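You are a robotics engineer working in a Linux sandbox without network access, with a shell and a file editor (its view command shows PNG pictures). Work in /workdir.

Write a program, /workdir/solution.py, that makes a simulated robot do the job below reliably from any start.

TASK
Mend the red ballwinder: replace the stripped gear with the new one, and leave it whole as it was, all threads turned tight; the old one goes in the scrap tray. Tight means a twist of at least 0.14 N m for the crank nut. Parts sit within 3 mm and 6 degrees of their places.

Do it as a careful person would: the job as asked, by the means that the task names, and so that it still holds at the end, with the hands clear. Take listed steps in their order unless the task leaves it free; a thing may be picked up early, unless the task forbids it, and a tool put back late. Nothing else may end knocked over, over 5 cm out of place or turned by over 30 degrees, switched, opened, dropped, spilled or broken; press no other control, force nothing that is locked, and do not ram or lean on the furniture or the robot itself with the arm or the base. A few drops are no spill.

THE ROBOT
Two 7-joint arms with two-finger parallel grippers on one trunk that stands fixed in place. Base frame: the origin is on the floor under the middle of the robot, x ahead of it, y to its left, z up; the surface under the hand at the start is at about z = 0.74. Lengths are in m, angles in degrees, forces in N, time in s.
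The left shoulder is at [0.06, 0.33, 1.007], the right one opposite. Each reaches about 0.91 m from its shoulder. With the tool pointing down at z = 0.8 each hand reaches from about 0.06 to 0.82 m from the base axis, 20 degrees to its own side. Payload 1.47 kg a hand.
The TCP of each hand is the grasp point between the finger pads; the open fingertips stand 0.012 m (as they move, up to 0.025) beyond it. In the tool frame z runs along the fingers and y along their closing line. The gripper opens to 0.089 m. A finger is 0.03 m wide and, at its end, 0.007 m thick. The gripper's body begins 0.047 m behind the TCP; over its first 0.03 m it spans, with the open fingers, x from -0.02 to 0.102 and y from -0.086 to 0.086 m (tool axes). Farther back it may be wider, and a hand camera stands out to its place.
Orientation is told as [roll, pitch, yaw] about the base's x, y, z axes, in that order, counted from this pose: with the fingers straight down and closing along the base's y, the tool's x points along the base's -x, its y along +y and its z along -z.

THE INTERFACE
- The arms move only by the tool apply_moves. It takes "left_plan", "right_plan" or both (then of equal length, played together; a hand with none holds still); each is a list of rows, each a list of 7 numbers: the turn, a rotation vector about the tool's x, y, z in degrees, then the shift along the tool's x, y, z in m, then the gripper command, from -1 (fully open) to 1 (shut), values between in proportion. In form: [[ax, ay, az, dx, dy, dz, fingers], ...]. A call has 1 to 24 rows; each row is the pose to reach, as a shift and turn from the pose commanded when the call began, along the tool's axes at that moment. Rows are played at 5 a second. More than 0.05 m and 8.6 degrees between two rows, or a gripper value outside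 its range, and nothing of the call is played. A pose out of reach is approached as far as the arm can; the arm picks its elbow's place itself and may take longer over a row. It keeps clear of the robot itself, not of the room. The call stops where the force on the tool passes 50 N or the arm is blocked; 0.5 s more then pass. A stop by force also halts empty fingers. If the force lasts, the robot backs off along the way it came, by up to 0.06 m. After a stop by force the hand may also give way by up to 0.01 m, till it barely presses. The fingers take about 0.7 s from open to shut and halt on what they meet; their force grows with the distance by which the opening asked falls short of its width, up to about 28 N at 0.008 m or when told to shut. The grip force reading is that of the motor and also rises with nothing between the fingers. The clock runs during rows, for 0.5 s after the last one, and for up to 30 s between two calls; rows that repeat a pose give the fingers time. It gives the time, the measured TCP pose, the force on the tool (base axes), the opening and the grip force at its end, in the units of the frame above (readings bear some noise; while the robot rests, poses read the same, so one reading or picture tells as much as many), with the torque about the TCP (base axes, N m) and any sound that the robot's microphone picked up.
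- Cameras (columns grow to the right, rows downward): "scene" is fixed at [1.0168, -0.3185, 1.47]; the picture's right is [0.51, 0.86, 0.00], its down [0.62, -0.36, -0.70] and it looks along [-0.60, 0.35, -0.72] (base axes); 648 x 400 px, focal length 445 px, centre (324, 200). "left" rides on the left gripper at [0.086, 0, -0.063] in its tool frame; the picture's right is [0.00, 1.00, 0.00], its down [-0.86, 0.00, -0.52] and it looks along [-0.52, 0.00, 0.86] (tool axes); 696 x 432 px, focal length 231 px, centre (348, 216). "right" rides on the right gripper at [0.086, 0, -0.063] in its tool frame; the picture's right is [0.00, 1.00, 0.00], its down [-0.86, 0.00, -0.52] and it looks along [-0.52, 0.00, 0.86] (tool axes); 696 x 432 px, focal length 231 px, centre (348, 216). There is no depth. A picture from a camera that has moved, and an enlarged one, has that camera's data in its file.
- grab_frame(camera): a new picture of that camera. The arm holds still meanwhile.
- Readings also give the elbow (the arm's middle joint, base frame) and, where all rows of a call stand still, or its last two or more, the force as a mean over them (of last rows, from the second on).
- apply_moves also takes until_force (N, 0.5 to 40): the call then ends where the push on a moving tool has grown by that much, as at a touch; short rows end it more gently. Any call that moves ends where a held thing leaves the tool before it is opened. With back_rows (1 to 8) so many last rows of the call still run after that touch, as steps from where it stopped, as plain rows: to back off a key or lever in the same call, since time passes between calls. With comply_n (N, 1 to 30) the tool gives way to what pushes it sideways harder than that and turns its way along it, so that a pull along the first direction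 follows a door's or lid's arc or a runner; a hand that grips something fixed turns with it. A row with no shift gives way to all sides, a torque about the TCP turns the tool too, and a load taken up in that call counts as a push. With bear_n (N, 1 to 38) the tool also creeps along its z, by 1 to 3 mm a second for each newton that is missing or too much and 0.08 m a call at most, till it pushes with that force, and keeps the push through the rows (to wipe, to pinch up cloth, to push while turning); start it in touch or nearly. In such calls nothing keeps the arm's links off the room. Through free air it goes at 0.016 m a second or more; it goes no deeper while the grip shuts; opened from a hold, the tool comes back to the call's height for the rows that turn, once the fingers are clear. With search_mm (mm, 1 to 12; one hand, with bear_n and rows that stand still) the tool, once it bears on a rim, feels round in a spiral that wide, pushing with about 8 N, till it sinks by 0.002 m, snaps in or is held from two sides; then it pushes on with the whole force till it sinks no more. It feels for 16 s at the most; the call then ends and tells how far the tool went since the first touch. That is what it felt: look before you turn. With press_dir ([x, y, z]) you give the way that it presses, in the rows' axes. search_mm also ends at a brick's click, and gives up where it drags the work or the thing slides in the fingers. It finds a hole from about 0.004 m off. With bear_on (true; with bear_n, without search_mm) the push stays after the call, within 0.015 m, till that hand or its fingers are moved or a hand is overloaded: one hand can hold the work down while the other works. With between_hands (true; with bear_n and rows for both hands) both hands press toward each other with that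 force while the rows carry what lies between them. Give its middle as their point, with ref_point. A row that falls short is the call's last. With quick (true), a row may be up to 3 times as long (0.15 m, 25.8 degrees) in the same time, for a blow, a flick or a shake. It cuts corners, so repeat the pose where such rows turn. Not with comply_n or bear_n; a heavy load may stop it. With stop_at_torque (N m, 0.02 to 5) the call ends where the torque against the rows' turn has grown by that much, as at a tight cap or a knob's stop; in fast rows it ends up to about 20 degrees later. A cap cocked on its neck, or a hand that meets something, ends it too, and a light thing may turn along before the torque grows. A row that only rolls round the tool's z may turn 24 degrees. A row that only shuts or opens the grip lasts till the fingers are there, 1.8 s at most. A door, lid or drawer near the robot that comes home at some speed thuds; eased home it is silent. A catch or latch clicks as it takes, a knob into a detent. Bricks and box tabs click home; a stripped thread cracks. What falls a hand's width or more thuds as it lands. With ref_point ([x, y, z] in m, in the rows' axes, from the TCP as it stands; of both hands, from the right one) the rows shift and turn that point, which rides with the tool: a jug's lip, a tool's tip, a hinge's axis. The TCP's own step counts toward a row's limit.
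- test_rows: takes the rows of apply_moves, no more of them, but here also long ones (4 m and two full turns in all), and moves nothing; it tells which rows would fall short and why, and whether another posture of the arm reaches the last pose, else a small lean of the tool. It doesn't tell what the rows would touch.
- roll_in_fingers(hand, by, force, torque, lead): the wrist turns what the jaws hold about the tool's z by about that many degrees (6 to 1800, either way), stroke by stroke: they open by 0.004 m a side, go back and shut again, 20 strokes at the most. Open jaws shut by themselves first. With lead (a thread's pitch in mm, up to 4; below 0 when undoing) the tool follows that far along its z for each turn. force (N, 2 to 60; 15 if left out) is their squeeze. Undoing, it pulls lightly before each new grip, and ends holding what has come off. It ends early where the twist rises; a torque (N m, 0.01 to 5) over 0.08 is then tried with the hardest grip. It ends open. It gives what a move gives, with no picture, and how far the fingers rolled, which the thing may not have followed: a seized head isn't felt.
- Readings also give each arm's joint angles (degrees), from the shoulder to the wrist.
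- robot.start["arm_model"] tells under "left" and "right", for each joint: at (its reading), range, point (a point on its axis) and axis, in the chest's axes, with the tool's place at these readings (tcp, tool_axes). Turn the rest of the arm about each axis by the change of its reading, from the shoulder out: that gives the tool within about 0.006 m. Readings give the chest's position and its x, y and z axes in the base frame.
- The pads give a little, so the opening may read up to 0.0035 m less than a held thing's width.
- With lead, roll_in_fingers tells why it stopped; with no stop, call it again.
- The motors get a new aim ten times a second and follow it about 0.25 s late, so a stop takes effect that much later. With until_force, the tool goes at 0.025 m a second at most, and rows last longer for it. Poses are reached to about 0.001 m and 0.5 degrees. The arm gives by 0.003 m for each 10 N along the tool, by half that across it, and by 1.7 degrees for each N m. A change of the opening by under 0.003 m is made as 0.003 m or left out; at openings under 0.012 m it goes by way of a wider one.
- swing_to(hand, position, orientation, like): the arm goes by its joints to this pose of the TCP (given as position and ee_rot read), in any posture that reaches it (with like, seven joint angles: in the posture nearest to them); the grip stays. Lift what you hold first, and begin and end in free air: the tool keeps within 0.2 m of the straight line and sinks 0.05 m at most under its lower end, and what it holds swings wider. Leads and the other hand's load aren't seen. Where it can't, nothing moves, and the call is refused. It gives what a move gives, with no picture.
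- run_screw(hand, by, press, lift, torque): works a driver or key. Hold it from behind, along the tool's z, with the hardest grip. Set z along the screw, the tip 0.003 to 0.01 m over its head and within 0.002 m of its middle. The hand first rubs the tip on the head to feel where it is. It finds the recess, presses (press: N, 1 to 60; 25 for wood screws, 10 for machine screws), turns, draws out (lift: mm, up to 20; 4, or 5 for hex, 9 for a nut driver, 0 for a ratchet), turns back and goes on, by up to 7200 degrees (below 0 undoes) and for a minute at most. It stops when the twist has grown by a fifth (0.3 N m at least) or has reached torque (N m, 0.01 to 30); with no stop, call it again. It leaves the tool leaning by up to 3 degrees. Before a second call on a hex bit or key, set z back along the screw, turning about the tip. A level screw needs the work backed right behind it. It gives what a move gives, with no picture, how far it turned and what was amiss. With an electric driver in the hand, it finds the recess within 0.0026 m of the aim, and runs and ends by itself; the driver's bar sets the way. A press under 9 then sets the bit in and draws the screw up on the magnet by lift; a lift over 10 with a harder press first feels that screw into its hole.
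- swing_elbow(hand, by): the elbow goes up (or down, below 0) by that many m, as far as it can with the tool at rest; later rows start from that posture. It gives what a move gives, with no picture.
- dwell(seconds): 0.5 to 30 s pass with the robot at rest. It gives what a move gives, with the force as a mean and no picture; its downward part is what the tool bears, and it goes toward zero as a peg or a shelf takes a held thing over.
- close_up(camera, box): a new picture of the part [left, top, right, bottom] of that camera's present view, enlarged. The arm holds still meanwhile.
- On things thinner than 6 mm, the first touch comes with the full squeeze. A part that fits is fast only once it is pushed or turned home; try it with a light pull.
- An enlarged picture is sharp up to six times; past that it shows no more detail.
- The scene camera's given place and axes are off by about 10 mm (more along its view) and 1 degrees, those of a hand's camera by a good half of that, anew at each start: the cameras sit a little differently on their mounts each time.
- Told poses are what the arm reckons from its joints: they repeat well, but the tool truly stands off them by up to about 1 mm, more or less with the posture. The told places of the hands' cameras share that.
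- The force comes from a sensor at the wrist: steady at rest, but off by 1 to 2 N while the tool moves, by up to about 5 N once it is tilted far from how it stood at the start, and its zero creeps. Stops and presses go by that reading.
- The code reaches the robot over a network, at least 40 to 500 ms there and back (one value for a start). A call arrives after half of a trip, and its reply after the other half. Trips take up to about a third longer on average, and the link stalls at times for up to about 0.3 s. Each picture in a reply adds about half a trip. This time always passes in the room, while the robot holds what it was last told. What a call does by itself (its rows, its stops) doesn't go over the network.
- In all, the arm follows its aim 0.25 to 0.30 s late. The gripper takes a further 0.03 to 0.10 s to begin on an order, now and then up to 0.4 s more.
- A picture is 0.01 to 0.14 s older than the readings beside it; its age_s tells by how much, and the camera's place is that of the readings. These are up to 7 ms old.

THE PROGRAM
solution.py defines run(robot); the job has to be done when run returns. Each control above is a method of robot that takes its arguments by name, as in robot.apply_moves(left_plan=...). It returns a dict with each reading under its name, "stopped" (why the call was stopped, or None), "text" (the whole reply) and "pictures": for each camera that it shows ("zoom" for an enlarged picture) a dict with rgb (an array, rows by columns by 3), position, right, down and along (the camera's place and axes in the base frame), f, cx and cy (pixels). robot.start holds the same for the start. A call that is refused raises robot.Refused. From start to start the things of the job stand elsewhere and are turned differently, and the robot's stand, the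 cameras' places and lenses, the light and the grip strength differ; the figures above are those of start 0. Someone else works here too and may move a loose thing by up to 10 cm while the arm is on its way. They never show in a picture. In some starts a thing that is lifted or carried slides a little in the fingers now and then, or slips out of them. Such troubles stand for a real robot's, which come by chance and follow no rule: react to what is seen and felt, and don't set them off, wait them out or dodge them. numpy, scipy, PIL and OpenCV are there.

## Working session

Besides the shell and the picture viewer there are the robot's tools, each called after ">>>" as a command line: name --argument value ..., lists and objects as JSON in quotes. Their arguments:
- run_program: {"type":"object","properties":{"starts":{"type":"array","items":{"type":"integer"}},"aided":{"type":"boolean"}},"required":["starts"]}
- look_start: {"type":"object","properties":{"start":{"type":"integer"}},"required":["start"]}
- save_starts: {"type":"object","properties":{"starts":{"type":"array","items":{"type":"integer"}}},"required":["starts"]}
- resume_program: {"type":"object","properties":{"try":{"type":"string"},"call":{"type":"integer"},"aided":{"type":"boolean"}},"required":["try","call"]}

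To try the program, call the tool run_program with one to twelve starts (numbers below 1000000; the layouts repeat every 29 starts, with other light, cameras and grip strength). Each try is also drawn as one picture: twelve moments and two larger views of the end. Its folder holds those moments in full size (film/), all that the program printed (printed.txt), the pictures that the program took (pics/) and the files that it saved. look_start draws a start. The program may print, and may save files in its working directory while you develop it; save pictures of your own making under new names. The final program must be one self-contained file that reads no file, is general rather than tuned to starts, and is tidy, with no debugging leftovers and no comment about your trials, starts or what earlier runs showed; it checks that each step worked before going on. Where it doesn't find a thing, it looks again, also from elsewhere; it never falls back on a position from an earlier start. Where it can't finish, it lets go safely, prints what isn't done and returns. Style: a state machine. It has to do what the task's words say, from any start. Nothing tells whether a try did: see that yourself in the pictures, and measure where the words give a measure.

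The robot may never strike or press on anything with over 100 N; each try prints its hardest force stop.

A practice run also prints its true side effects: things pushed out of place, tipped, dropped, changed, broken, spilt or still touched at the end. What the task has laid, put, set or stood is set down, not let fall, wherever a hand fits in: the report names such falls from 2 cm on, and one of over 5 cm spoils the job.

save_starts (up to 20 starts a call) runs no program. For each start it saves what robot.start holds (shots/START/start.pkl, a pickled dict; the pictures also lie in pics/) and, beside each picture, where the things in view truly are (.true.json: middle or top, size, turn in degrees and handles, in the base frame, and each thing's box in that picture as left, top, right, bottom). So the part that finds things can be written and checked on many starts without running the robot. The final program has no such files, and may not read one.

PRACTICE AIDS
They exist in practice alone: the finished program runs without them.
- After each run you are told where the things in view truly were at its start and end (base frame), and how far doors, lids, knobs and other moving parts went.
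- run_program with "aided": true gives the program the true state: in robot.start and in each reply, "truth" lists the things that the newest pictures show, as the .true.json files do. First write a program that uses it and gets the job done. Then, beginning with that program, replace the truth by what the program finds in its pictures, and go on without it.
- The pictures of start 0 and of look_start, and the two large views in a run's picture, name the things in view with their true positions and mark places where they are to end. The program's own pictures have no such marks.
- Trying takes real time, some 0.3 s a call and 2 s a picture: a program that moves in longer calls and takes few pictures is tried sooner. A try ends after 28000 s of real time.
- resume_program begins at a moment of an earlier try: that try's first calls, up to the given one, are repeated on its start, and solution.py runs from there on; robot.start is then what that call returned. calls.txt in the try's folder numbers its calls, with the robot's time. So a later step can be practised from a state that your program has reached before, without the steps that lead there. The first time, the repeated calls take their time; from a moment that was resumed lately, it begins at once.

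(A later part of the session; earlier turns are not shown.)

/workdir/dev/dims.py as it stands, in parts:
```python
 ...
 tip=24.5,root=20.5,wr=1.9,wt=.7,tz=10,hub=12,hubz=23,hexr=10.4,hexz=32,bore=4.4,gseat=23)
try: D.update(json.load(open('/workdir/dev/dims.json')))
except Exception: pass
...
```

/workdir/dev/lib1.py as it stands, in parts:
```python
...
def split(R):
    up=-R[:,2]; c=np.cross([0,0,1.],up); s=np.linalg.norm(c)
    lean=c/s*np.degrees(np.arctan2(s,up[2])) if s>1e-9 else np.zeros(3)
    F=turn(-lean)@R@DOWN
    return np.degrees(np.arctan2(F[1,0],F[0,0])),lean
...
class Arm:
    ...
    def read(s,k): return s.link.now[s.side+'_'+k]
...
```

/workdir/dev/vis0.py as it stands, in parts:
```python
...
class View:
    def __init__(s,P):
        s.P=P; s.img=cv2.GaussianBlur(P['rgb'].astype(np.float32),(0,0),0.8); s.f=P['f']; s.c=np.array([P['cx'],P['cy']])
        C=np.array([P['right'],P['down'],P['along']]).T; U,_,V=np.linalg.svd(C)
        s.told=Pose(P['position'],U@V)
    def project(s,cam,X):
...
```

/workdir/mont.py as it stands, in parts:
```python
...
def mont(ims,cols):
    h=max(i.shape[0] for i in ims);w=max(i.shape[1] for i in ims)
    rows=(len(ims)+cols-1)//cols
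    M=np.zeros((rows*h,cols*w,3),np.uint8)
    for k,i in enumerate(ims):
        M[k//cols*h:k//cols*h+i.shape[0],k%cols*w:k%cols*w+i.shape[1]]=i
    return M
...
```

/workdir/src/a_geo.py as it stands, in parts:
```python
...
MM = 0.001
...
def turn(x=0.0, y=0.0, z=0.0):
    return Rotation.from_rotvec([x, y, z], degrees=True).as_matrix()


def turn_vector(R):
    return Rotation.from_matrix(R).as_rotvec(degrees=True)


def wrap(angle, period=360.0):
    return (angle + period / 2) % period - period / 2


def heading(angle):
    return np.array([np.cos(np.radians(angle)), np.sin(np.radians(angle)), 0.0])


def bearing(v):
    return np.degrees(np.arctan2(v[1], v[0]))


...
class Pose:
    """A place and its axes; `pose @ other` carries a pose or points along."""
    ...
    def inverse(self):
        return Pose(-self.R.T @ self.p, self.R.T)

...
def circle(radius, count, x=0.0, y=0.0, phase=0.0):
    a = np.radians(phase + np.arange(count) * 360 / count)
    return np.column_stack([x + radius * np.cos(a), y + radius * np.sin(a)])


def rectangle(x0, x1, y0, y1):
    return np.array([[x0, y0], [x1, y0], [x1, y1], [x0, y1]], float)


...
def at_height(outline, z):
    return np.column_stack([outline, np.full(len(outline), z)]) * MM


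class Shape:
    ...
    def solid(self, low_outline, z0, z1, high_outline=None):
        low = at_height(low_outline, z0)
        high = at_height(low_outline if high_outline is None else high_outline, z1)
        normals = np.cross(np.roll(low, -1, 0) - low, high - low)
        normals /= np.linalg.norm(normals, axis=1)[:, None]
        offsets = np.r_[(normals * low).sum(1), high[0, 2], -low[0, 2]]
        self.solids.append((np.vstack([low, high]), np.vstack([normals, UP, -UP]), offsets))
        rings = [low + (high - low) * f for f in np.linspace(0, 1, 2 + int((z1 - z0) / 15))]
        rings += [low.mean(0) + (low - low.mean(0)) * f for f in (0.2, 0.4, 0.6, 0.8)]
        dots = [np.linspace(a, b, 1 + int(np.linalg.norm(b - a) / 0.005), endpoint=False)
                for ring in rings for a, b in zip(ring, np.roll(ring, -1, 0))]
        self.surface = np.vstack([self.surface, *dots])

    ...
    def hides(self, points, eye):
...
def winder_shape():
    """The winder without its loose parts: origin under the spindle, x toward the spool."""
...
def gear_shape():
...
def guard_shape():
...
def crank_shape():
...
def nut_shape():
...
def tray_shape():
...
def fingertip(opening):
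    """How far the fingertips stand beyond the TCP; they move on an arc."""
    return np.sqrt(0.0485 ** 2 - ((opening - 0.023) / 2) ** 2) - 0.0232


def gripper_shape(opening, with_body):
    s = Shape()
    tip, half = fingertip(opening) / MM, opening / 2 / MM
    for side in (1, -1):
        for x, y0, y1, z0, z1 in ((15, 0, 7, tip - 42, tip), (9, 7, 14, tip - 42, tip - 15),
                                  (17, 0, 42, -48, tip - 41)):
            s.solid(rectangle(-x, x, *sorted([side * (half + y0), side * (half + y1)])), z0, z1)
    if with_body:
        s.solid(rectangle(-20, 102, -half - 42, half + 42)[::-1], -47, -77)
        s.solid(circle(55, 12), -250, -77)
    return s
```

```bash
cd /workdir/src && python3 - <<'EOF'
s=open('a_geo.py').read()
s=s.replace("""        rings += [low.mean(0) + (low - low.mean(0)) * f for f in (0.2, 0.4, 0.6, 0.8)]
""","""        rings += [cap.mean(0) + (cap - cap.mean(0)) * f for cap in (low, high) for f in (0.4, 0.7, 0.85)]
""")
s=s.replace("s.solid(rectangle(-20, 102, -half - 42, half + 42)[::-1], -47, -77)","s.solid(rectangle(-20, 102, -half - 42, half + 42), -77, -47)")
open('a_geo.py','w').write(s)
EOF
cat > b_vis.py <<'EOF'


# ---------------------------------------------------------------- vision

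UPRIGHT = (20, 20, 20, 0.05, 0.05, 10)
ON_TABLE = (20, 20, 0.1, 0.02, 0.02, 10)
LOOSE = (20, 20, 20, 15, 15, 15)


def told_camera(picture):
    u, _, vt = np.linalg.svd(np.array([picture["right"], picture["down"], picture["along"]]).T)
    return Pose(picture["position"], u @ vt)


def edge_maps(image):
    """For twelve directions, how clearly an edge runs that way at each pixel."""
    image = cv2.GaussianBlur(image, (0, 0), 0.8)
    scale = 0.25 / (image.mean(2, keepdims=True) + 40)
    gx, gy = (cv2.Sobel(image, cv2.CV_32F, dx, 1 - dx) * scale for dx in (1, 0))
    xx, xy, yy = (gx * gx).sum(2), (gx * gy).sum(2), (gy * gy).sum(2)
    strength, total = np.tanh(np.sqrt(xx + yy) / 0.2), xx + yy + 1e-9
    maps = []
    for c, s, _ in (heading(a).tolist() for a in range(0, 180, 15)):
        share = (xx * s * s - 2 * xy * s * c + yy * c * c) / total
        maps.append(strength * share * share * share)
    return maps


class View:
    """A picture and its camera. A group is a list of (shape, pose) that moves as one."""

    def __init__(self, picture, mount, fingers):
        self.image = cv2.GaussianBlur(np.asarray(picture["rgb"], np.float32), (0, 0), 0.8)
        self.focal, self.centre = picture["f"], np.array([picture["cx"], picture["cy"]])
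        self.told = told_camera(picture)
        self.camera = self.told @ mount
        self.fingers = fingers

    def project(self, points):
        seen = (points - self.camera.p) @ self.camera.R
        return self.centre + self.focal * seen[..., :2] / np.maximum(seen[..., 2:], 1e-4)

    def inside(self, pixels):
        return ((pixels > 4) & (pixels < np.array(self.image.shape[1::-1]) - 4)).all(-1)

    def sample(self, pixels, image=None):
        pixels = (pixels - 0.5).astype(np.float32)
        return cv2.remap(self.image if image is None else image, pixels[..., 0], pixels[..., 1],
                         cv2.INTER_LINEAR, borderMode=cv2.BORDER_REPLICATE)

    def hidden(self, points, things):
        hidden = np.zeros(len(points), bool)
        for shape, pose in [*things, self.fingers]:
            hidden |= shape.hides(pose.inverse @ points, pose.inverse @ self.camera.p)
        return hidden

    def edges(self, group, pose, others=()):
        """The group's edge points in view: in its own frame, as pixels, and their normals there."""
        points, tangents = [], []
        for shape, place in group:
            p, t = shape.edges((pose @ place).inverse @ self.camera.p)
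            points.append(place @ p)
            tangents.append(t @ place.R.T)
        points, tangents = np.vstack(points), np.vstack(tangents)
        pixels = self.project(pose @ points)
        along = self.project(pose @ (points + tangents * 1e-4)) - pixels
        length = np.linalg.norm(along, axis=1)
        seen = self.inside(pixels) & (length > 1e-6)
        seen[seen] = ~self.hidden(pose @ points[seen], [(s, pose @ p) for s, p in group] + list(others))
        return points[seen], pixels[seen], along[seen, ::-1] * [1, -1] / length[seen, None]

    def nearest_edges(self, pixels, normals, reach):
        """How far along each normal the likeliest edge lies, and how clear it is."""
        steps = np.arange(-reach - 2.0, reach + 3)
        lines = pixels[:, None] + steps[:, None] * normals[:, None]
        across = normals[:, None, ::-1] * [-1, 1]
        colours = sum(self.sample(lines + k * across) for k in (-1.5, 0, 1.5)) / 3
        slope = np.linalg.norm(colours[:, 2:] - colours[:, :-2], axis=2)
        contrast = slope / (colours[:, 1:-1].mean(2) + 40)
        peaks = (slope[:, 1:-1] >= slope[:, 2:]) & (slope[:, 1:-1] > slope[:, :-2])
        merit = peaks * np.tanh(contrast[:, 1:-1] / 0.25) * np.exp(-0.5 * (steps[2:-2] / (0.6 * reach)) ** 2)
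        i, j = np.arange(len(pixels)), merit.argmax(1) + 1
        a, b, c = slope[i, j - 1], slope[i, j], slope[i, j + 1]
        offsets = steps[j + 1] + np.clip(0.5 * (a - c) / np.minimum(a - 2 * b + c, -1e-6), -0.5, 0.5)
        return offsets, np.clip((contrast[i, j] - 0.03) / 0.08, 0, 1) * (merit.max(1) > 0)

    def fit(self, group, pose, spread, others=(), slack=2.5):
        """Draws a group onto the picture's edges from `slack` mm off; gives (match, pose)."""
        per_mm = self.focal * MM / np.linalg.norm(pose.p - self.camera.p)
        spread, change = np.array(spread, float), np.zeros(6)

        def placed(d):
            return Pose(pose.p + d[:3] * MM, turn(*d[3:]) @ pose.R)

        for reach in np.geomspace(max(3, slack * per_mm), 2.6, 3 if slack < 1 else 6).round().astype(int):
            points, pixels, normals = self.edges(group, placed(change), others)
            if len(points) < 30:
                return 0.0, pose
            offsets, weights = self.nearest_edges(pixels, normals, reach)
            slopes = np.column_stack([((self.project(placed(change + d) @ points) - pixels) * normals).sum(1)
                                      for d in np.eye(6) * 0.01]) / 0.01
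            step = np.zeros(6)
            for scale in (0.6, 0.4, 0.25, 0.2):
                weighted = slopes.T * weights / (1 + ((slopes @ step - offsets) / (scale * reach)) ** 2) ** 2
                step = np.linalg.solve(weighted @ slopes + np.diag(spread ** -2),
                                       weighted @ offsets - change / spread ** 2)
            change = change + step
        match = (weights * np.exp(-((slopes @ step - offsets) / 1.5) ** 2)).sum() / (len(points) + 10)
        return match, placed(change)

    def best_fit(self, group, guesses, spread, others=(), slack=2.5):
        return max((self.fit(group, guess, spread, others, slack) for guess in guesses), key=lambda f: f[0])

    def from_above(self, x, y, z):
        """The picture as a map of the level plane at z."""
        pixels = self.project(np.stack([x, y, np.full_like(x, z)], -1))
        row, column = np.array(x.shape) // 2
        stride = np.linalg.norm(pixels[row, column + 1] - pixels[row, column])
        image = cv2.GaussianBlur(self.image, (0, 0), min(0.4 * stride, 8)) if stride > 2 else None
        return self.sample(pixels, image), self.inside(pixels)

    def search(self, group, centre, half, turns, cell, keep):
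        """Slides a group's level edges over a square round `centre`; gives the best poses."""
        points = np.vstack([place @ shape.points for shape, place in group])
        tangents = np.vstack([shape.tangents @ place.R.T for shape, place in group])
        n, rim = int(half / cell), int(np.linalg.norm(points, axis=1).max() / cell) + 2
        ticks = np.arange(-n - rim, n + rim + 1) * cell
        x, y = np.meshgrid(ticks + centre[0], ticks + centre[1])
        levels, best, which = {}, np.zeros((2 * n + 1,) * 2, np.float32), np.zeros((2 * n + 1,) * 2, int)
        for k, R in enumerate(turns):
            eye = Pose(centre, R).inverse @ self.camera.p
            usable = np.abs(tangents @ R[2]) < 0.5
            for shape, place in group:
                usable[usable] = ~shape.hides(place.inverse @ points[usable], place.inverse @ eye)
            chosen = np.flatnonzero(usable)
            chosen = chosen[np.linspace(0, len(chosen) - 1, min(120, len(chosen))).astype(int)]
            cells = np.rint(points[chosen] @ R.T / [cell, cell, 2 * cell]).astype(int) + [rim, rim, 0]
            directions = np.rint(bearing((tangents[chosen] @ R.T).T) / 15).astype(int) % 12
            score = np.zeros_like(best)
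            for (column, row, level), direction in zip(cells, directions):
                if level not in levels:
                    image, seen = self.from_above(x, y, centre[2] + level * 2 * cell)
                    levels[level] = [m * seen for m in edge_maps(image)]
                score += levels[level][direction][row:row + 2 * n + 1, column:column + 2 * n + 1]
            score /= len(chosen)
            which[score > best] = k
            best = np.maximum(best, score)
        found = []
        for _ in range(keep):
            row, column = np.unravel_index(best.argmax(), best.shape)
            found.append(Pose(centre + np.array([column - n, row - n, 0]) * cell, turns[which[row, column]]))
            cv2.circle(best, (int(column), int(row)), int(max(3, half / 12 / cell)), 0, -1)
        return found

    def colour(self, points):
        """Hue in degrees, saturation and brightness at these points."""
        rgb = np.median(self.sample(self.project(points)[None])[0], axis=0)
        return cv2.cvtColor((rgb / 255)[None, None], cv2.COLOR_RGB2HSV)[0, 0]
EOF
cat > ../dev/tv.py <<'EOF'
import sys,pickle,glob,time,json
sys.path.insert(0,'/workdir'); from mont import mont
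exec(open('/workdir/src/a_geo.py').read()+open('/workdir/src/b_vis.py').read())
np.set_printoptions(precision=4,suppress=True,linewidth=170)
def load(f,mount=Pose(),width=None,tool=None):
    P=pickle.load(open(f,'rb')); w=P.get('width',width or .0888)
    tool=Pose(*P['tool']) if 'tool' in P else tool or Pose([0,0,5])
    v=View(P,mount,(gripper_shape(w,False),tool)); v.P=P; v.name='/'.join(f.split('/')[-2:]).replace('my_','').replace('.pkl','')
    v.T={t['name']:t for t in (P.get('truth') or []) if 'centre' in t}
    return v
def draw(v,group,pose,others=(),sc=1,im=None,txt=''):
    if im is None: im=cv2.resize(v.P['rgb'][:,:,::-1].copy(),None,fx=sc,fy=sc,interpolation=cv2.INTER_CUBIC)
    X,u,n=v.edges(group,pose,others)
    if len(X):
        off,w=v.nearest_edges(u,n,3)
        for q,o,ww in zip(u,off,w):
            cv2.circle(im,tuple(((q*sc-.5)*16).astype(int).tolist()),14,(0,255,0) if ww>.3 and abs(o)<1 else (255,0,255) if ww>.3 else (255,128,0),-1,cv2.LINE_AA,4)
    cv2.putText(im,v.name+' '+txt,(3,14),0,.5,(0,255,0),1)
    return im
WS,GS,US,CS,NS,TS=winder_shape(),gear_shape(),guard_shape(),crank_shape(),nut_shape(),tray_shape()
def up(z,*a): return Pose([0,0,z*MM],turn(*a))
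ASM=[(WS,Pose()),(US,up(36)),(CS,up(46.3,1.8)),(NS,up(62.8))]
EOF
cat > ../dev/t9.py <<'EOF'
from tv import *
ims=[]
GT=[turn(z=a) for a in (0,5,10)]+[turn(*(18*heading(d)))@turn(z=a) for d in range(0,360,30) for a in (0,5,10)]
for f in sorted(glob.glob('../runs/010_start*/my_ng*.pkl')):
    v=load(f); T=v.T['new gear']; t=time.time()
    c=np.array(T['centre']); c[2]=0.746; g=[(GS,Pose())]
    cands=[p for dz in (-.009,0,.009) for p in v.search(g,c+[0,0,dz],0.02,GT,0.001,1)]
    t1=time.time()-t
    q,p=v.best_fit(g,cands,LOOSE)
    q2,p=v.best_fit(g,[p@up(0,0,0,a) for a in (0,15,30,45)],LOOSE,slack=1.5)
    print(v.name,'%.2f %.2f'%(q,q2),((p@np.array([0,0,.016])-T['centre'])*1000).round(1),'tilt %.1f'%p.tilt,T['tilt'],'yaw %.1f'%wrap(p.yaw-T['yaw'],60),'%.1fs %.1fs'%(t1,time.time()-t),v.colour(p@at_height(circle(17,12),10)).round(2))
    if f.endswith('1.pkl'): ims.append(draw(v,g,p))
cv2.imwrite('/tmp/m.png',mont(ims,3))
EOF
cd ../dev && python3 t9.py
```

```text
010_start1/ng0 0.68 0.83 [10.6  4.1 -8.7] tilt 18.7 18 yaw 0.2 0.3s 0.4s [29.51  0.11  0.85]
010_start1/ng1 0.71 0.87 [10.2  3.4 -9.3] tilt 18.7 18 yaw 0.2 0.3s 0.4s [33.43  0.07  0.77]
010_start1/ng2 0.67 0.81 [-6.8  8.3 -9.8] tilt 17.9 18 yaw 0.2 0.3s 0.4s [31.19  0.1   0.73]
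010_start1/ng3 0.69 0.81 [-2.9 -9.2 -9.6] tilt 18.3 18 yaw 0.3 0.3s 0.4s [24.45  0.07  0.69]
010_start10/ng0 0.69 0.82 [ 2.3 -3.   2.3] tilt 0.3 0 yaw -0.2 0.3s 0.4s [35.15  0.1   0.92]
010_start10/ng1 0.66 0.77 [ 2.4 -2.8  2. ] tilt 0.3 0 yaw -0.2 0.3s 0.4s [31.5   0.05  0.74]
010_start10/ng2 0.66 0.80 [0.8 2.2 2.5] tilt 0.4 0 yaw -0.2 0.3s 0.4s [35.76  0.09  0.84]
010_start10/ng3 0.67 0.79 [-2.6 -1.7  2.7] tilt 0.4 0 yaw -0.2 0.3s 0.4s [36.57  0.08  0.78]
010_start16/ng0 0.68 0.80 [-1.1 -3.  10.7] tilt 0.3 0 yaw 0.2 0.3s 0.4s [54.63  0.06  1.  ]
010_start16/ng1 0.67 0.80 [-0.5 -2.7 10.4] tilt 0.3 0 yaw 0.1 0.3s 0.4s [43.66  0.1   1.  ]
010_start16/ng2 0.59 0.68 [ 3.2 -0.4 10.8] tilt 0.3 0 yaw 0.1 0.3s 0.4s [54.49  0.07  1.  ]
010_start16/ng3 0.67 0.78 [-1.1  1.7 11. ] tilt 0.4 0 yaw 0.2 0.3s 0.4s [36.22  0.11  0.93]
010_start25/ng0 0.72 0.88 [-0.6 -1.7 -3.6] tilt 19.7 19 yaw 0.4 0.3s 0.4s [35.19  0.05  0.99]
010_start25/ng1 0.69 0.86 [ 0.3 -1.9 -3.1] tilt 19.6 19 yaw 0.4 0.3s 0.4s [35.34  0.08  0.84]
010_start25/ng2 0.67 0.80 [ 1.   0.5 -3.1] tilt 19.2 19 yaw 0.4 0.3s 0.4s [39.63  0.06  1.  ]
010_start25/ng3 0.71 0.83 [-1.5  0.3 -3. ] tilt 19.1 19 yaw 0.5 0.3s 0.4s [30.53  0.07  0.89]
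010_start28/ng0 0.66 0.79 [-6.3  7.6  6.8] tilt 0.6 0 yaw 0.0 0.3s 0.4s [47.17  0.02  0.82]
010_start28/ng1 0.70 0.86 [-6.2  7.1  6.4] tilt 0.6 0 yaw 0.0 0.3s 0.4s [48.45  0.03  0.76]
010_start28/ng2 0.71 0.84 [10.6  1.8  6.7] tilt 0.7 0 yaw 0.0 0.3s 0.4s [49.87  0.03  0.75]
010_start28/ng3 0.69 0.80 [-2.3 -9.6  6.1] tilt 0.5 0 yaw 0.1 0.3s 0.4s [43.42  0.03  0.63]
010_start3/ng0 0.63 0.77 [ 5.8 -1.8  2.1] tilt 16.0 16 yaw -1.1 0.3s 0.4s [35.06  0.15  0.85]
010_start3/ng1 0.65 0.80 [ 5.9 -1.2  1.9] tilt 16.0 16 yaw -1.1 0.3s 0.4s [37.55  0.13  0.67]
010_start3/ng2 0.63 0.78 [-4.5 -3.1  1.2] tilt 14.8 16 yaw -1.2 0.3s 0.4s [37.26  0.11  0.66]
010_start3/ng3 0.67 0.76 [-0.8  6.3  1.7] tilt 16.0 16 yaw -1.2 0.3s 0.4s [36.72  0.11  0.68]
010_start6/ng0 0.85 0.85 [1.3 7.5 1. ] tilt 0.3 0 yaw 0.5 0.3s 0.4s [38.67  0.13  0.84]
010_start6/ng1 0.84 0.84 [1.6 7.3 0.8] tilt 0.4 0 yaw 0.5 0.3s 0.4s [41.09  0.08  0.61]
010_start6/ng2 0.80 0.80 [-7.7 -2.7  0.9] tilt 0.5 0 yaw 0.5 0.3s 0.4s [40.25  0.12  0.94]
010_start6/ng3 0.79 0.79 [ 5.9 -6.1  0.8] tilt 0.1 0 yaw 0.5 0.3s 0.4s [37.77  0.14  0.86]
010_start8/ng0 0.67 0.87 [-8.9 -0.2  3.1] tilt 21.3 22 yaw -1.5 0.3s 0.4s [31.92  0.25  0.69]
010_start8/ng1 0.67 0.85 [-9.  -0.6  2.6] tilt 21.3 22 yaw -1.5 0.3s 0.4s [32.6   0.16  0.6 ]
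010_start8/ng2 0.64 0.81 [ 4.7 -5.7  2.6] tilt 21.8 22 yaw -1.4 0.3s 0.4s [33.51  0.23  0.58]
010_start8/ng3 0.66 0.77 [2.1 8.7 2.9] tilt 22.0 22 yaw -1.5 0.3s 0.4s [31.48  0.23  0.7 ]
```

View /tmp/m.png

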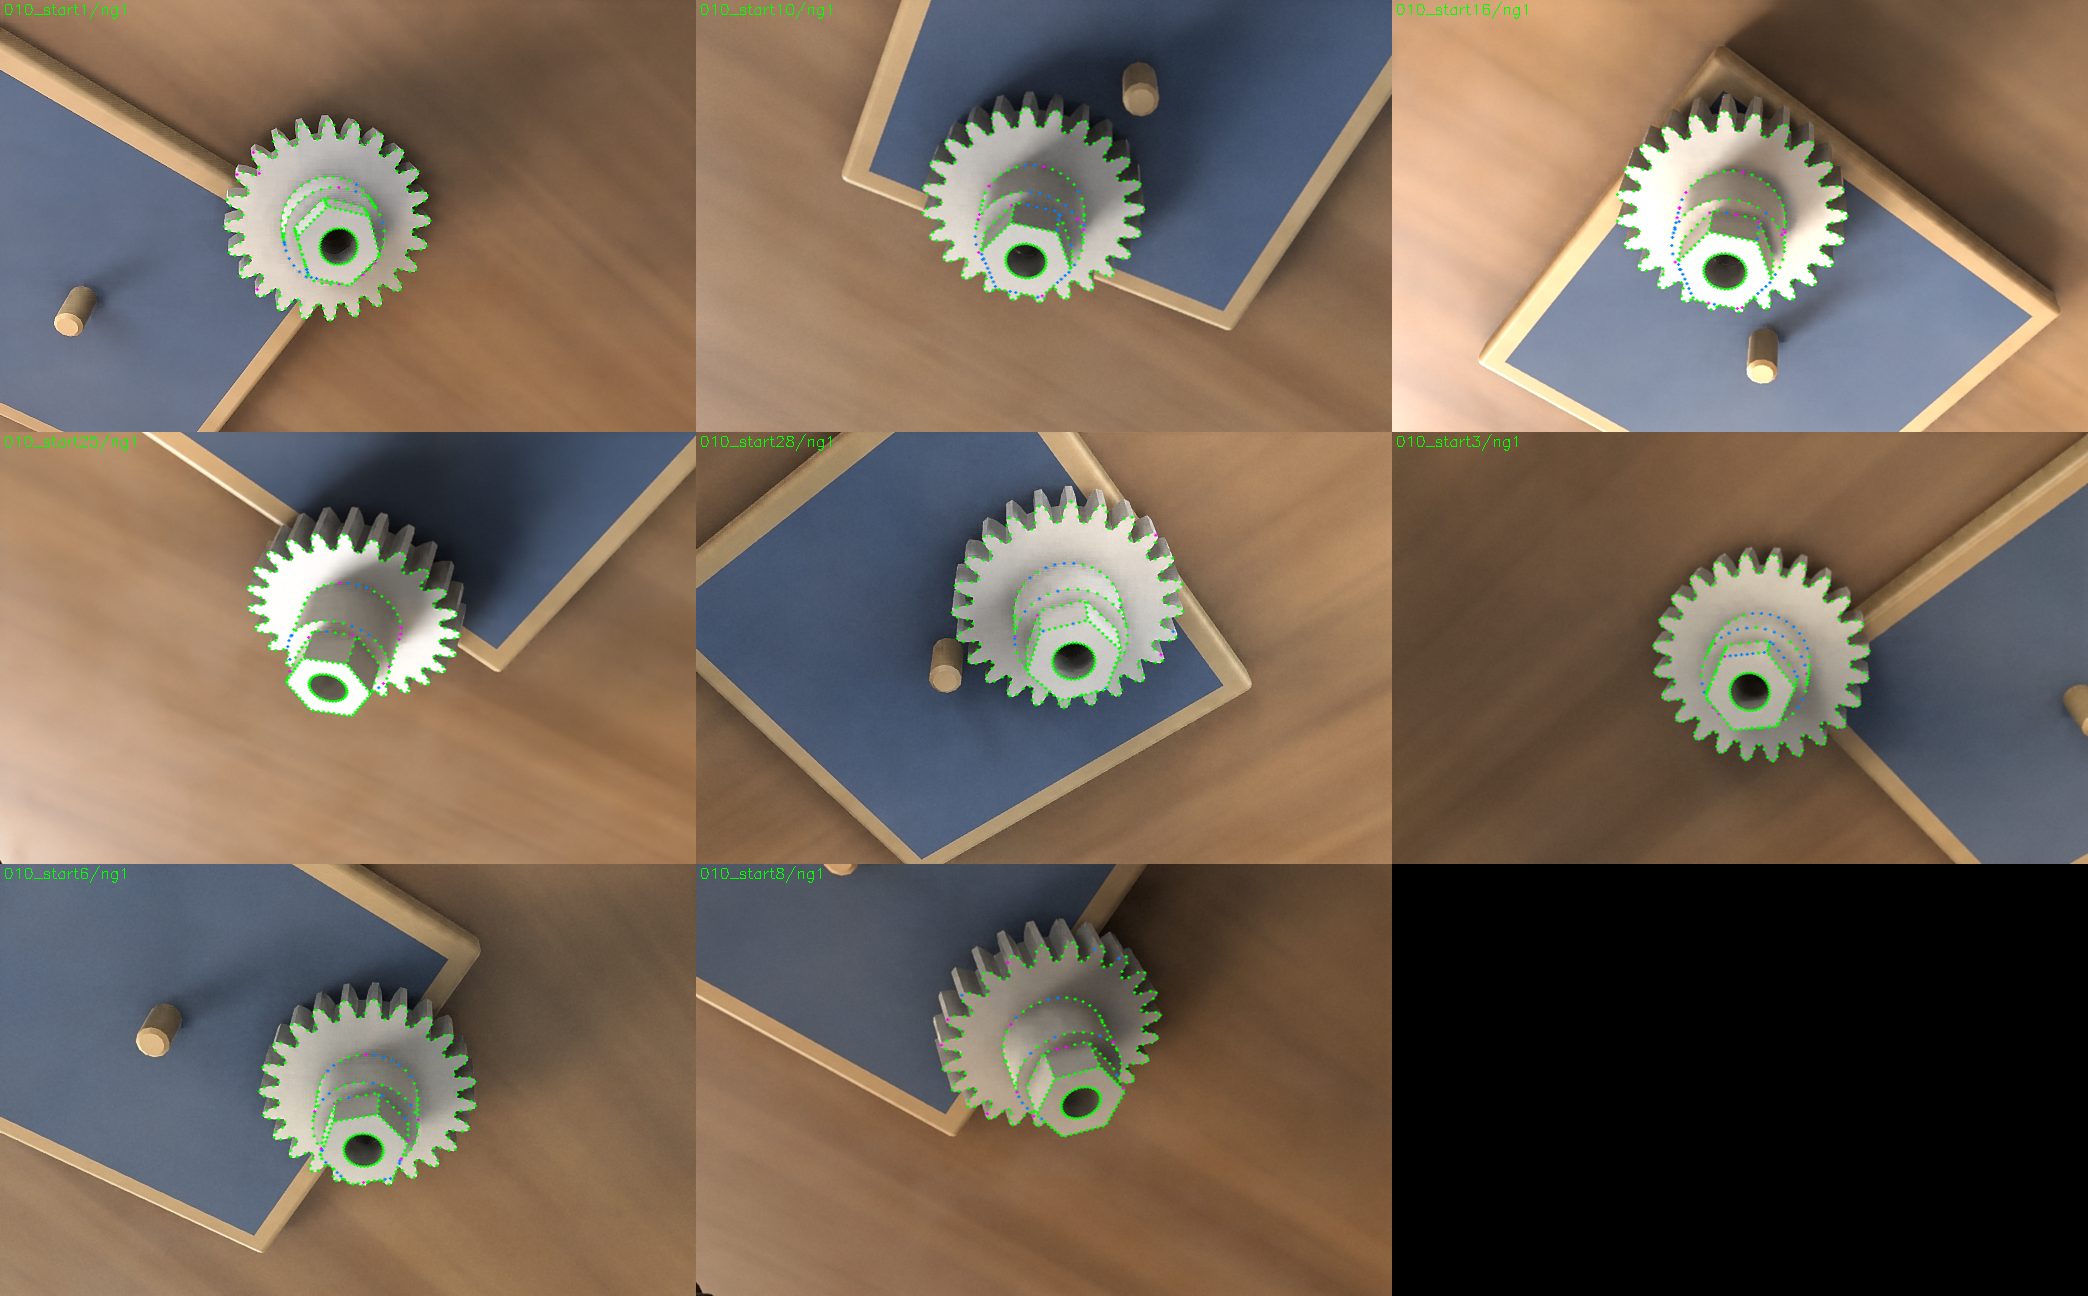

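```bash
cd /workdir/dev && cat > t10.py <<'EOF'
from tv import *
ims=[]
GT=[turn(z=a) for a in (0,5,10)]+[turn(*(18*heading(d)))@turn(z=a) for d in range(0,360,45) for a in (0,7.5)]
for f in sorted(glob.glob('../runs/010_start*/my_over*.pkl')):
    v=load(f); sg=1 if 'left' in f else -1; o=v.name; im=None
    for name,g,turns,z,cell in [('gear guard',ASM,[turn(z=a) for a in range(0,360,5)],.74,.0025),('new gear',[(GS,Pose())],GT,.746,.0015),('scrap tray',[(TS,Pose())],[turn(z=a) for a in range(0,90,5)],.74,.0025)]:
        t=time.time()
        c=v.search(g,np.array([.6,.24*sg,z]),.3,turns,cell,5)
        F=[v.fit(g,p,UPRIGHT if name!='new gear' else LOOSE,slack=5) for p in c]
        T=v.T.get(name); k=int(np.argmax([q for q,p in F]))
        d=[np.linalg.norm(p.p[:2]-T['centre'][:2]) for p in c] if T else [9]
        o+=f" | {name[:5]} rank {int(np.argmin(d)) if min(d)<.03 else '-'} best {k} "+' '.join('%.2f'%q for q,p in F)+' %.1fs'%(time.time()-t)
        if name=='gear guard' and T: o+=' yaw %.0f'%wrap(F[k][1].yaw-T['yaw'])
        im=draw(v,g,F[k][1],im=im)
    print(o); ims.append(im)
cv2.imwrite('/tmp/m.png',mont(ims[:9],3))
EOF
python3 t10.py
```

```text
010_start1/over_left | gear  rank 4 best 0 0.84 0.48 0.34 0.34 0.45 1.0s yaw 0 | new g rank 0 best 0 0.72 0.48 0.49 0.45 0.45 0.7s | scrap rank - best 0 0.83 0.66 0.53 0.43 0.47 0.1s
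010_start1/over_right | gear  rank - best 4 0.33 0.34 0.35 0.31 0.36 1.0s yaw 11 | new g rank - best 3 0.40 0.35 0.33 0.45 0.43 0.8s | scrap rank 0 best 0 0.89 0.54 0.56 0.46 0.53 0.1s
010_start10/over_left | gear  rank 0 best 0 0.78 0.37 0.39 0.31 0.36 0.8s yaw -1 | new g rank 0 best 0 0.65 0.56 0.38 0.48 0.37 0.7s | scrap rank - best 0 0.83 0.61 0.62 0.60 0.47 0.1s
010_start10/over_right | gear  rank 0 best 0 0.71 0.37 0.37 0.36 0.37 0.8s yaw 0 | new g rank - best 3 0.47 0.39 0.42 0.48 0.34 0.6s | scrap rank 0 best 0 0.85 0.44 0.70 0.52 0.53 0.1s
010_start16/over_left | gear  rank 0 best 0 0.73 0.33 0.41 0.38 0.24 0.8s yaw -1 | new g rank 0 best 0 0.66 0.50 0.59 0.38 0.41 0.6s | scrap rank - best 0 0.85 0.63 0.53 0.52 0.42 0.1s
010_start16/over_right | gear  rank 0 best 0 0.48 0.37 0.40 0.34 0.27 0.8s yaw 0 | new g rank - best 2 0.43 0.42 0.47 0.33 0.44 0.6s | scrap rank 0 best 0 0.88 0.64 0.56 0.65 0.48 0.1s
010_start25/over_left | gear  rank - best 4 0.27 0.24 0.27 0.26 0.30 0.8s yaw -151 | new g rank 0 best 0 0.56 0.33 0.36 0.30 0.37 0.7s | scrap rank - best 0 0.85 0.56 0.52 0.45 0.35 0.1s
010_start25/over_right | gear  rank 0 best 0 0.76 0.37 0.30 0.24 0.30 0.8s yaw -0 | new g rank - best 0 0.45 0.39 0.41 0.39 0.34 0.6s | scrap rank 0 best 0 0.90 0.47 0.63 0.76 0.37 0.1s
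010_start28/over_left | gear  rank 0 best 0 0.72 0.39 0.31 0.35 0.30 0.8s yaw -0 | new g rank - best 2 0.48 0.43 0.51 0.48 0.30 0.7s | scrap rank 0 best 0 0.88 0.61 0.68 0.59 0.40 0.1s
010_start28/over_right | gear  rank 1 best 0 0.82 0.37 0.36 0.25 0.28 0.8s yaw -1 | new g rank 0 best 0 0.70 0.51 0.37 0.34 0.35 0.6s | scrap rank - best 0 0.87 0.64 0.53 0.52 0.56 0.1s
010_start3/over_left | gear  rank 0 best 0 0.78 0.37 0.34 0.29 0.37 0.7s yaw 0 | new g rank - best 0 0.46 0.42 0.43 0.40 0.34 0.7s | scrap rank 0 best 0 0.76 0.64 0.52 0.55 0.47 0.1s
010_start3/over_right | gear  rank 0 best 3 0.32 0.27 0.30 0.35 0.28 0.8s yaw -179 | new g rank 2 best 0 0.68 0.45 0.51 0.48 0.27 0.6s | scrap rank - best 0 0.85 0.59 0.55 0.44 0.55 0.1s
010_start6/over_left | gear  rank 0 best 0 0.78 0.37 0.37 0.38 0.36 0.8s yaw -0 | new g rank 0 best 0 0.77 0.41 0.53 0.48 0.54 0.7s | scrap rank - best 0 0.81 0.66 0.54 0.52 0.45 0.1s
010_start6/over_right | gear  rank 1 best 1 0.42 0.44 0.40 0.32 0.38 0.8s yaw -15 | new g rank - best 0 0.53 0.41 0.42 0.42 0.35 0.7s | scrap rank 0 best 0 0.91 0.67 0.56 0.51 0.54 0.1s
010_start8/over_left | gear  rank - best 1 0.36 0.44 0.36 0.33 0.35 0.8s yaw 0 | new g rank 1 best 1 0.48 0.62 0.48 0.38 0.26 0.7s | scrap rank - best 0 0.81 0.58 0.43 0.40 0.52 0.1s
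010_start8/over_right | gear  rank 0 best 0 0.80 0.38 0.34 0.37 0.30 0.8s yaw 0 | new g rank - best 4 0.48 0.48 0.37 0.39 0.53 0.7s | scrap rank 0 best 0 0.90 0.69 0.60 0.65 0.36 0.1s
```

View /tmp/m.png

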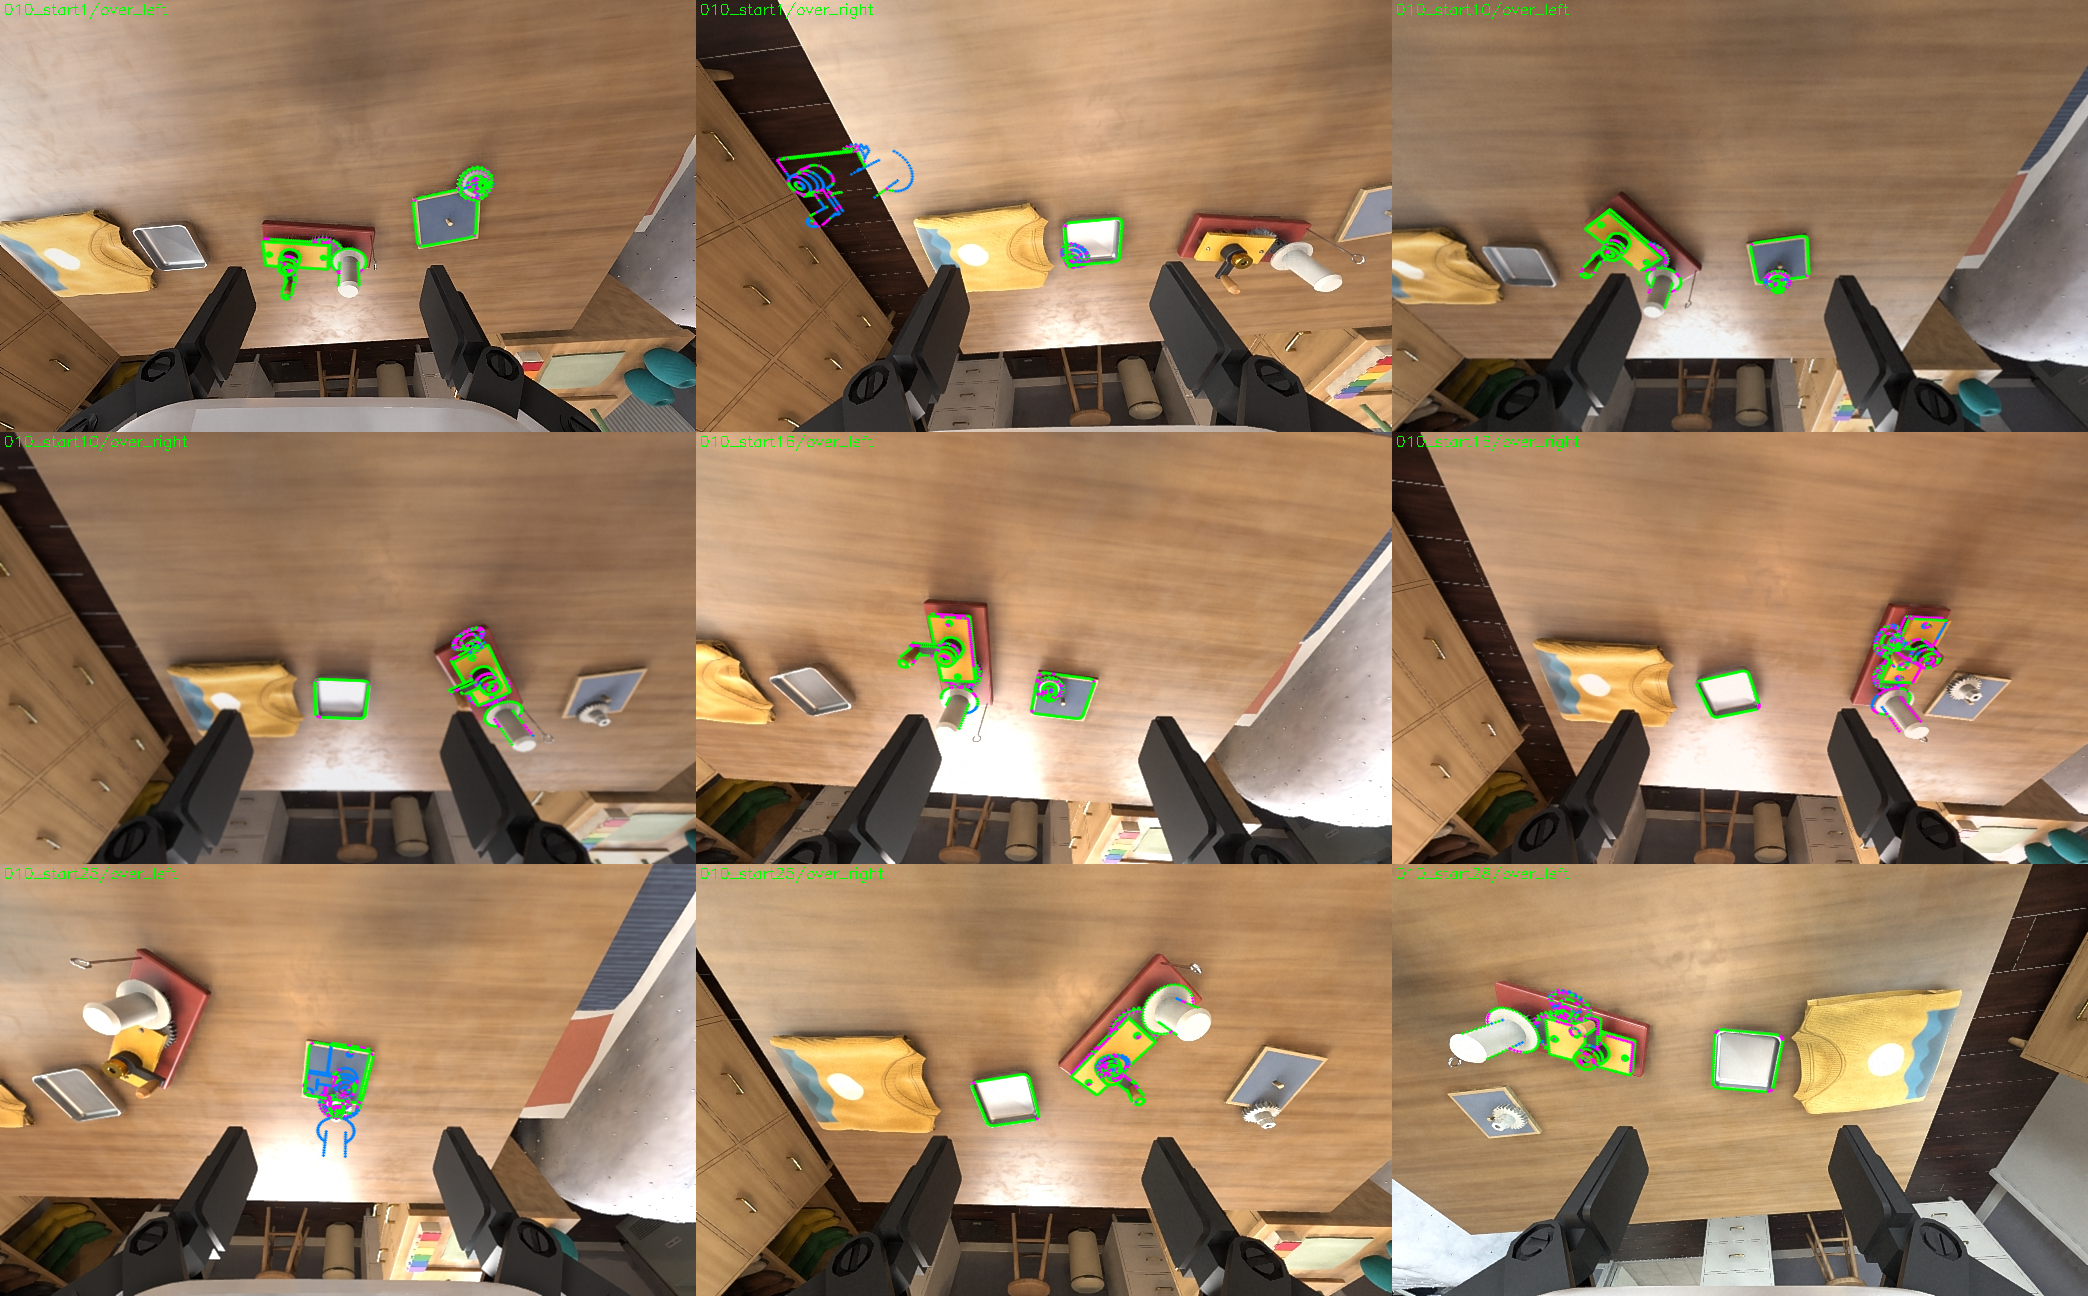

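```bash
cd /workdir/dev && cat > t11.py <<'EOF'
from tv import *
P=pickle.load(open('Pall.pkl','rb')); mount=Pose.step(P['m0'])
C=np.array([[0,1,0],[-.856,0,-.517],[-.517,0,.856]]).T; U,_,V=np.linalg.svd(C)
nom=Pose([0.0853,-0.0013,-0.0639],U@V)
ims=[]
for n,w,S,tipz,yaw,x in [('nut_in',.0252,NS,4.7,0,0),('cr_in',.0316,CS,2.2,90,0),('gu_in',.054,US,-.5,0,9.5),('ge_in',.0235,GS,11.5,90,0),('cr0',.0316,CS,2.2,90,0),('ge0',.0235,GS,11.5,90,0)]:
    f=f'../runs/007_start0/my_{n}.pkl'; v=load(f); tool=v.told@nom.inverse
    v=load(f,mount,w,tool); g=[(S,Pose())]
    held=(Pose([x*MM,0,tipz*MM+fingertip(w)],turn(z=-yaw)@TOOL_DOWN)).inverse
    t=time.time(); F=[]
    for dx,dz,a in itertools.product((-4,0,4),(0,4),(-8,0,8)):
        guess=tool@Pose(held.p+np.array([dx,0,dz])*MM,turn(y=a)@held.R)
        F.append(v.fit(g,guess,LOOSE))
    F.sort(key=lambda f:-f[0])
    for q,p in F[:3]+F[8:9]:
        d=held.inverse@tool.inverse@p; print(n,'%.2f'%q,(d.p*1000).round(2),turn_vector(d.R).round(1))
    print(time.time()-t)
    ims.append(draw(v,g,F[0][1]))
cv2.imwrite('/tmp/m.png',mont(ims,3))
EOF
python3 t11.py
```

```text
nut_in 0.74 [-0.53 -0.02 -0.33] [-0.1  1.3 -0. ]
nut_in 0.73 [-0.52 -0.02 -0.33] [-0.1  1.3  0. ]
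nut_in 0.73 [-0.52 -0.02 -0.33] [-0.1  1.3  0. ]
nut_in 0.73 [-0.52 -0.02 -0.33] [-0.1  1.3  0. ]
0.11495065689086914
cr_in 0.69 [-0.05  1.03  1.11] [ 5.6 -0.  -0.1]
cr_in 0.69 [-0.05  1.05  1.12] [ 5.6 -0.  -0.1]
cr_in 0.69 [-0.05  1.03  1.11] [ 5.6 -0.  -0.1]
cr_in 0.44 [-0.34 -0.25  0.04] [ 1.3  0.9 -0. ]
0.18047451972961426
gu_in 0.78 [-0.39 -0.08  0.18] [-0.3 -0.1  0.1]
gu_in 0.78 [-0.39 -0.08  0.18] [-0.3 -0.1  0.1]
gu_in 0.78 [-0.39 -0.08  0.18] [-0.3 -0.1  0.1]
gu_in 0.46 [ 0.92  0.12 -0.15] [ 6.2 -2.6 -0.6]
0.14592361450195312
ge_in 0.72 [0.03 0.92 0.01] [ 0.5 -0.2  3.1]
ge_in 0.72 [0.03 0.92 0.01] [ 0.5 -0.2  3.1]
ge_in 0.72 [0.03 0.92 0.01] [ 0.5 -0.2  3.1]
ge_in 0.22 [-0.05  0.74 -2.63] [-2.9 -0.3  2.2]
0.20446395874023438
cr0 0.67 [-0.11  1.09  1.08] [ 5.7  0.2 -0.1]
cr0 0.67 [-0.11  1.1   1.08] [ 5.7  0.2 -0.1]
cr0 0.67 [-0.11  1.09  1.08] [ 5.7  0.2 -0.1]
cr0 0.38 [-0.81  5.04  0.73] [10.   1.4  0.7]
0.15328669548034668
ge0 0.67 [0.07 0.95 0.08] [ 0.4 -0.2  3.2]
ge0 0.67 [0.07 0.95 0.08] [ 0.4 -0.2  3.2]
ge0 0.67 [0.07 0.95 0.08] [ 0.4 -0.2  3.2]
ge0 0.23 [-0.98 -1.82 -0.49] [5.5 1.9 0.7]
0.1780076026916504
```

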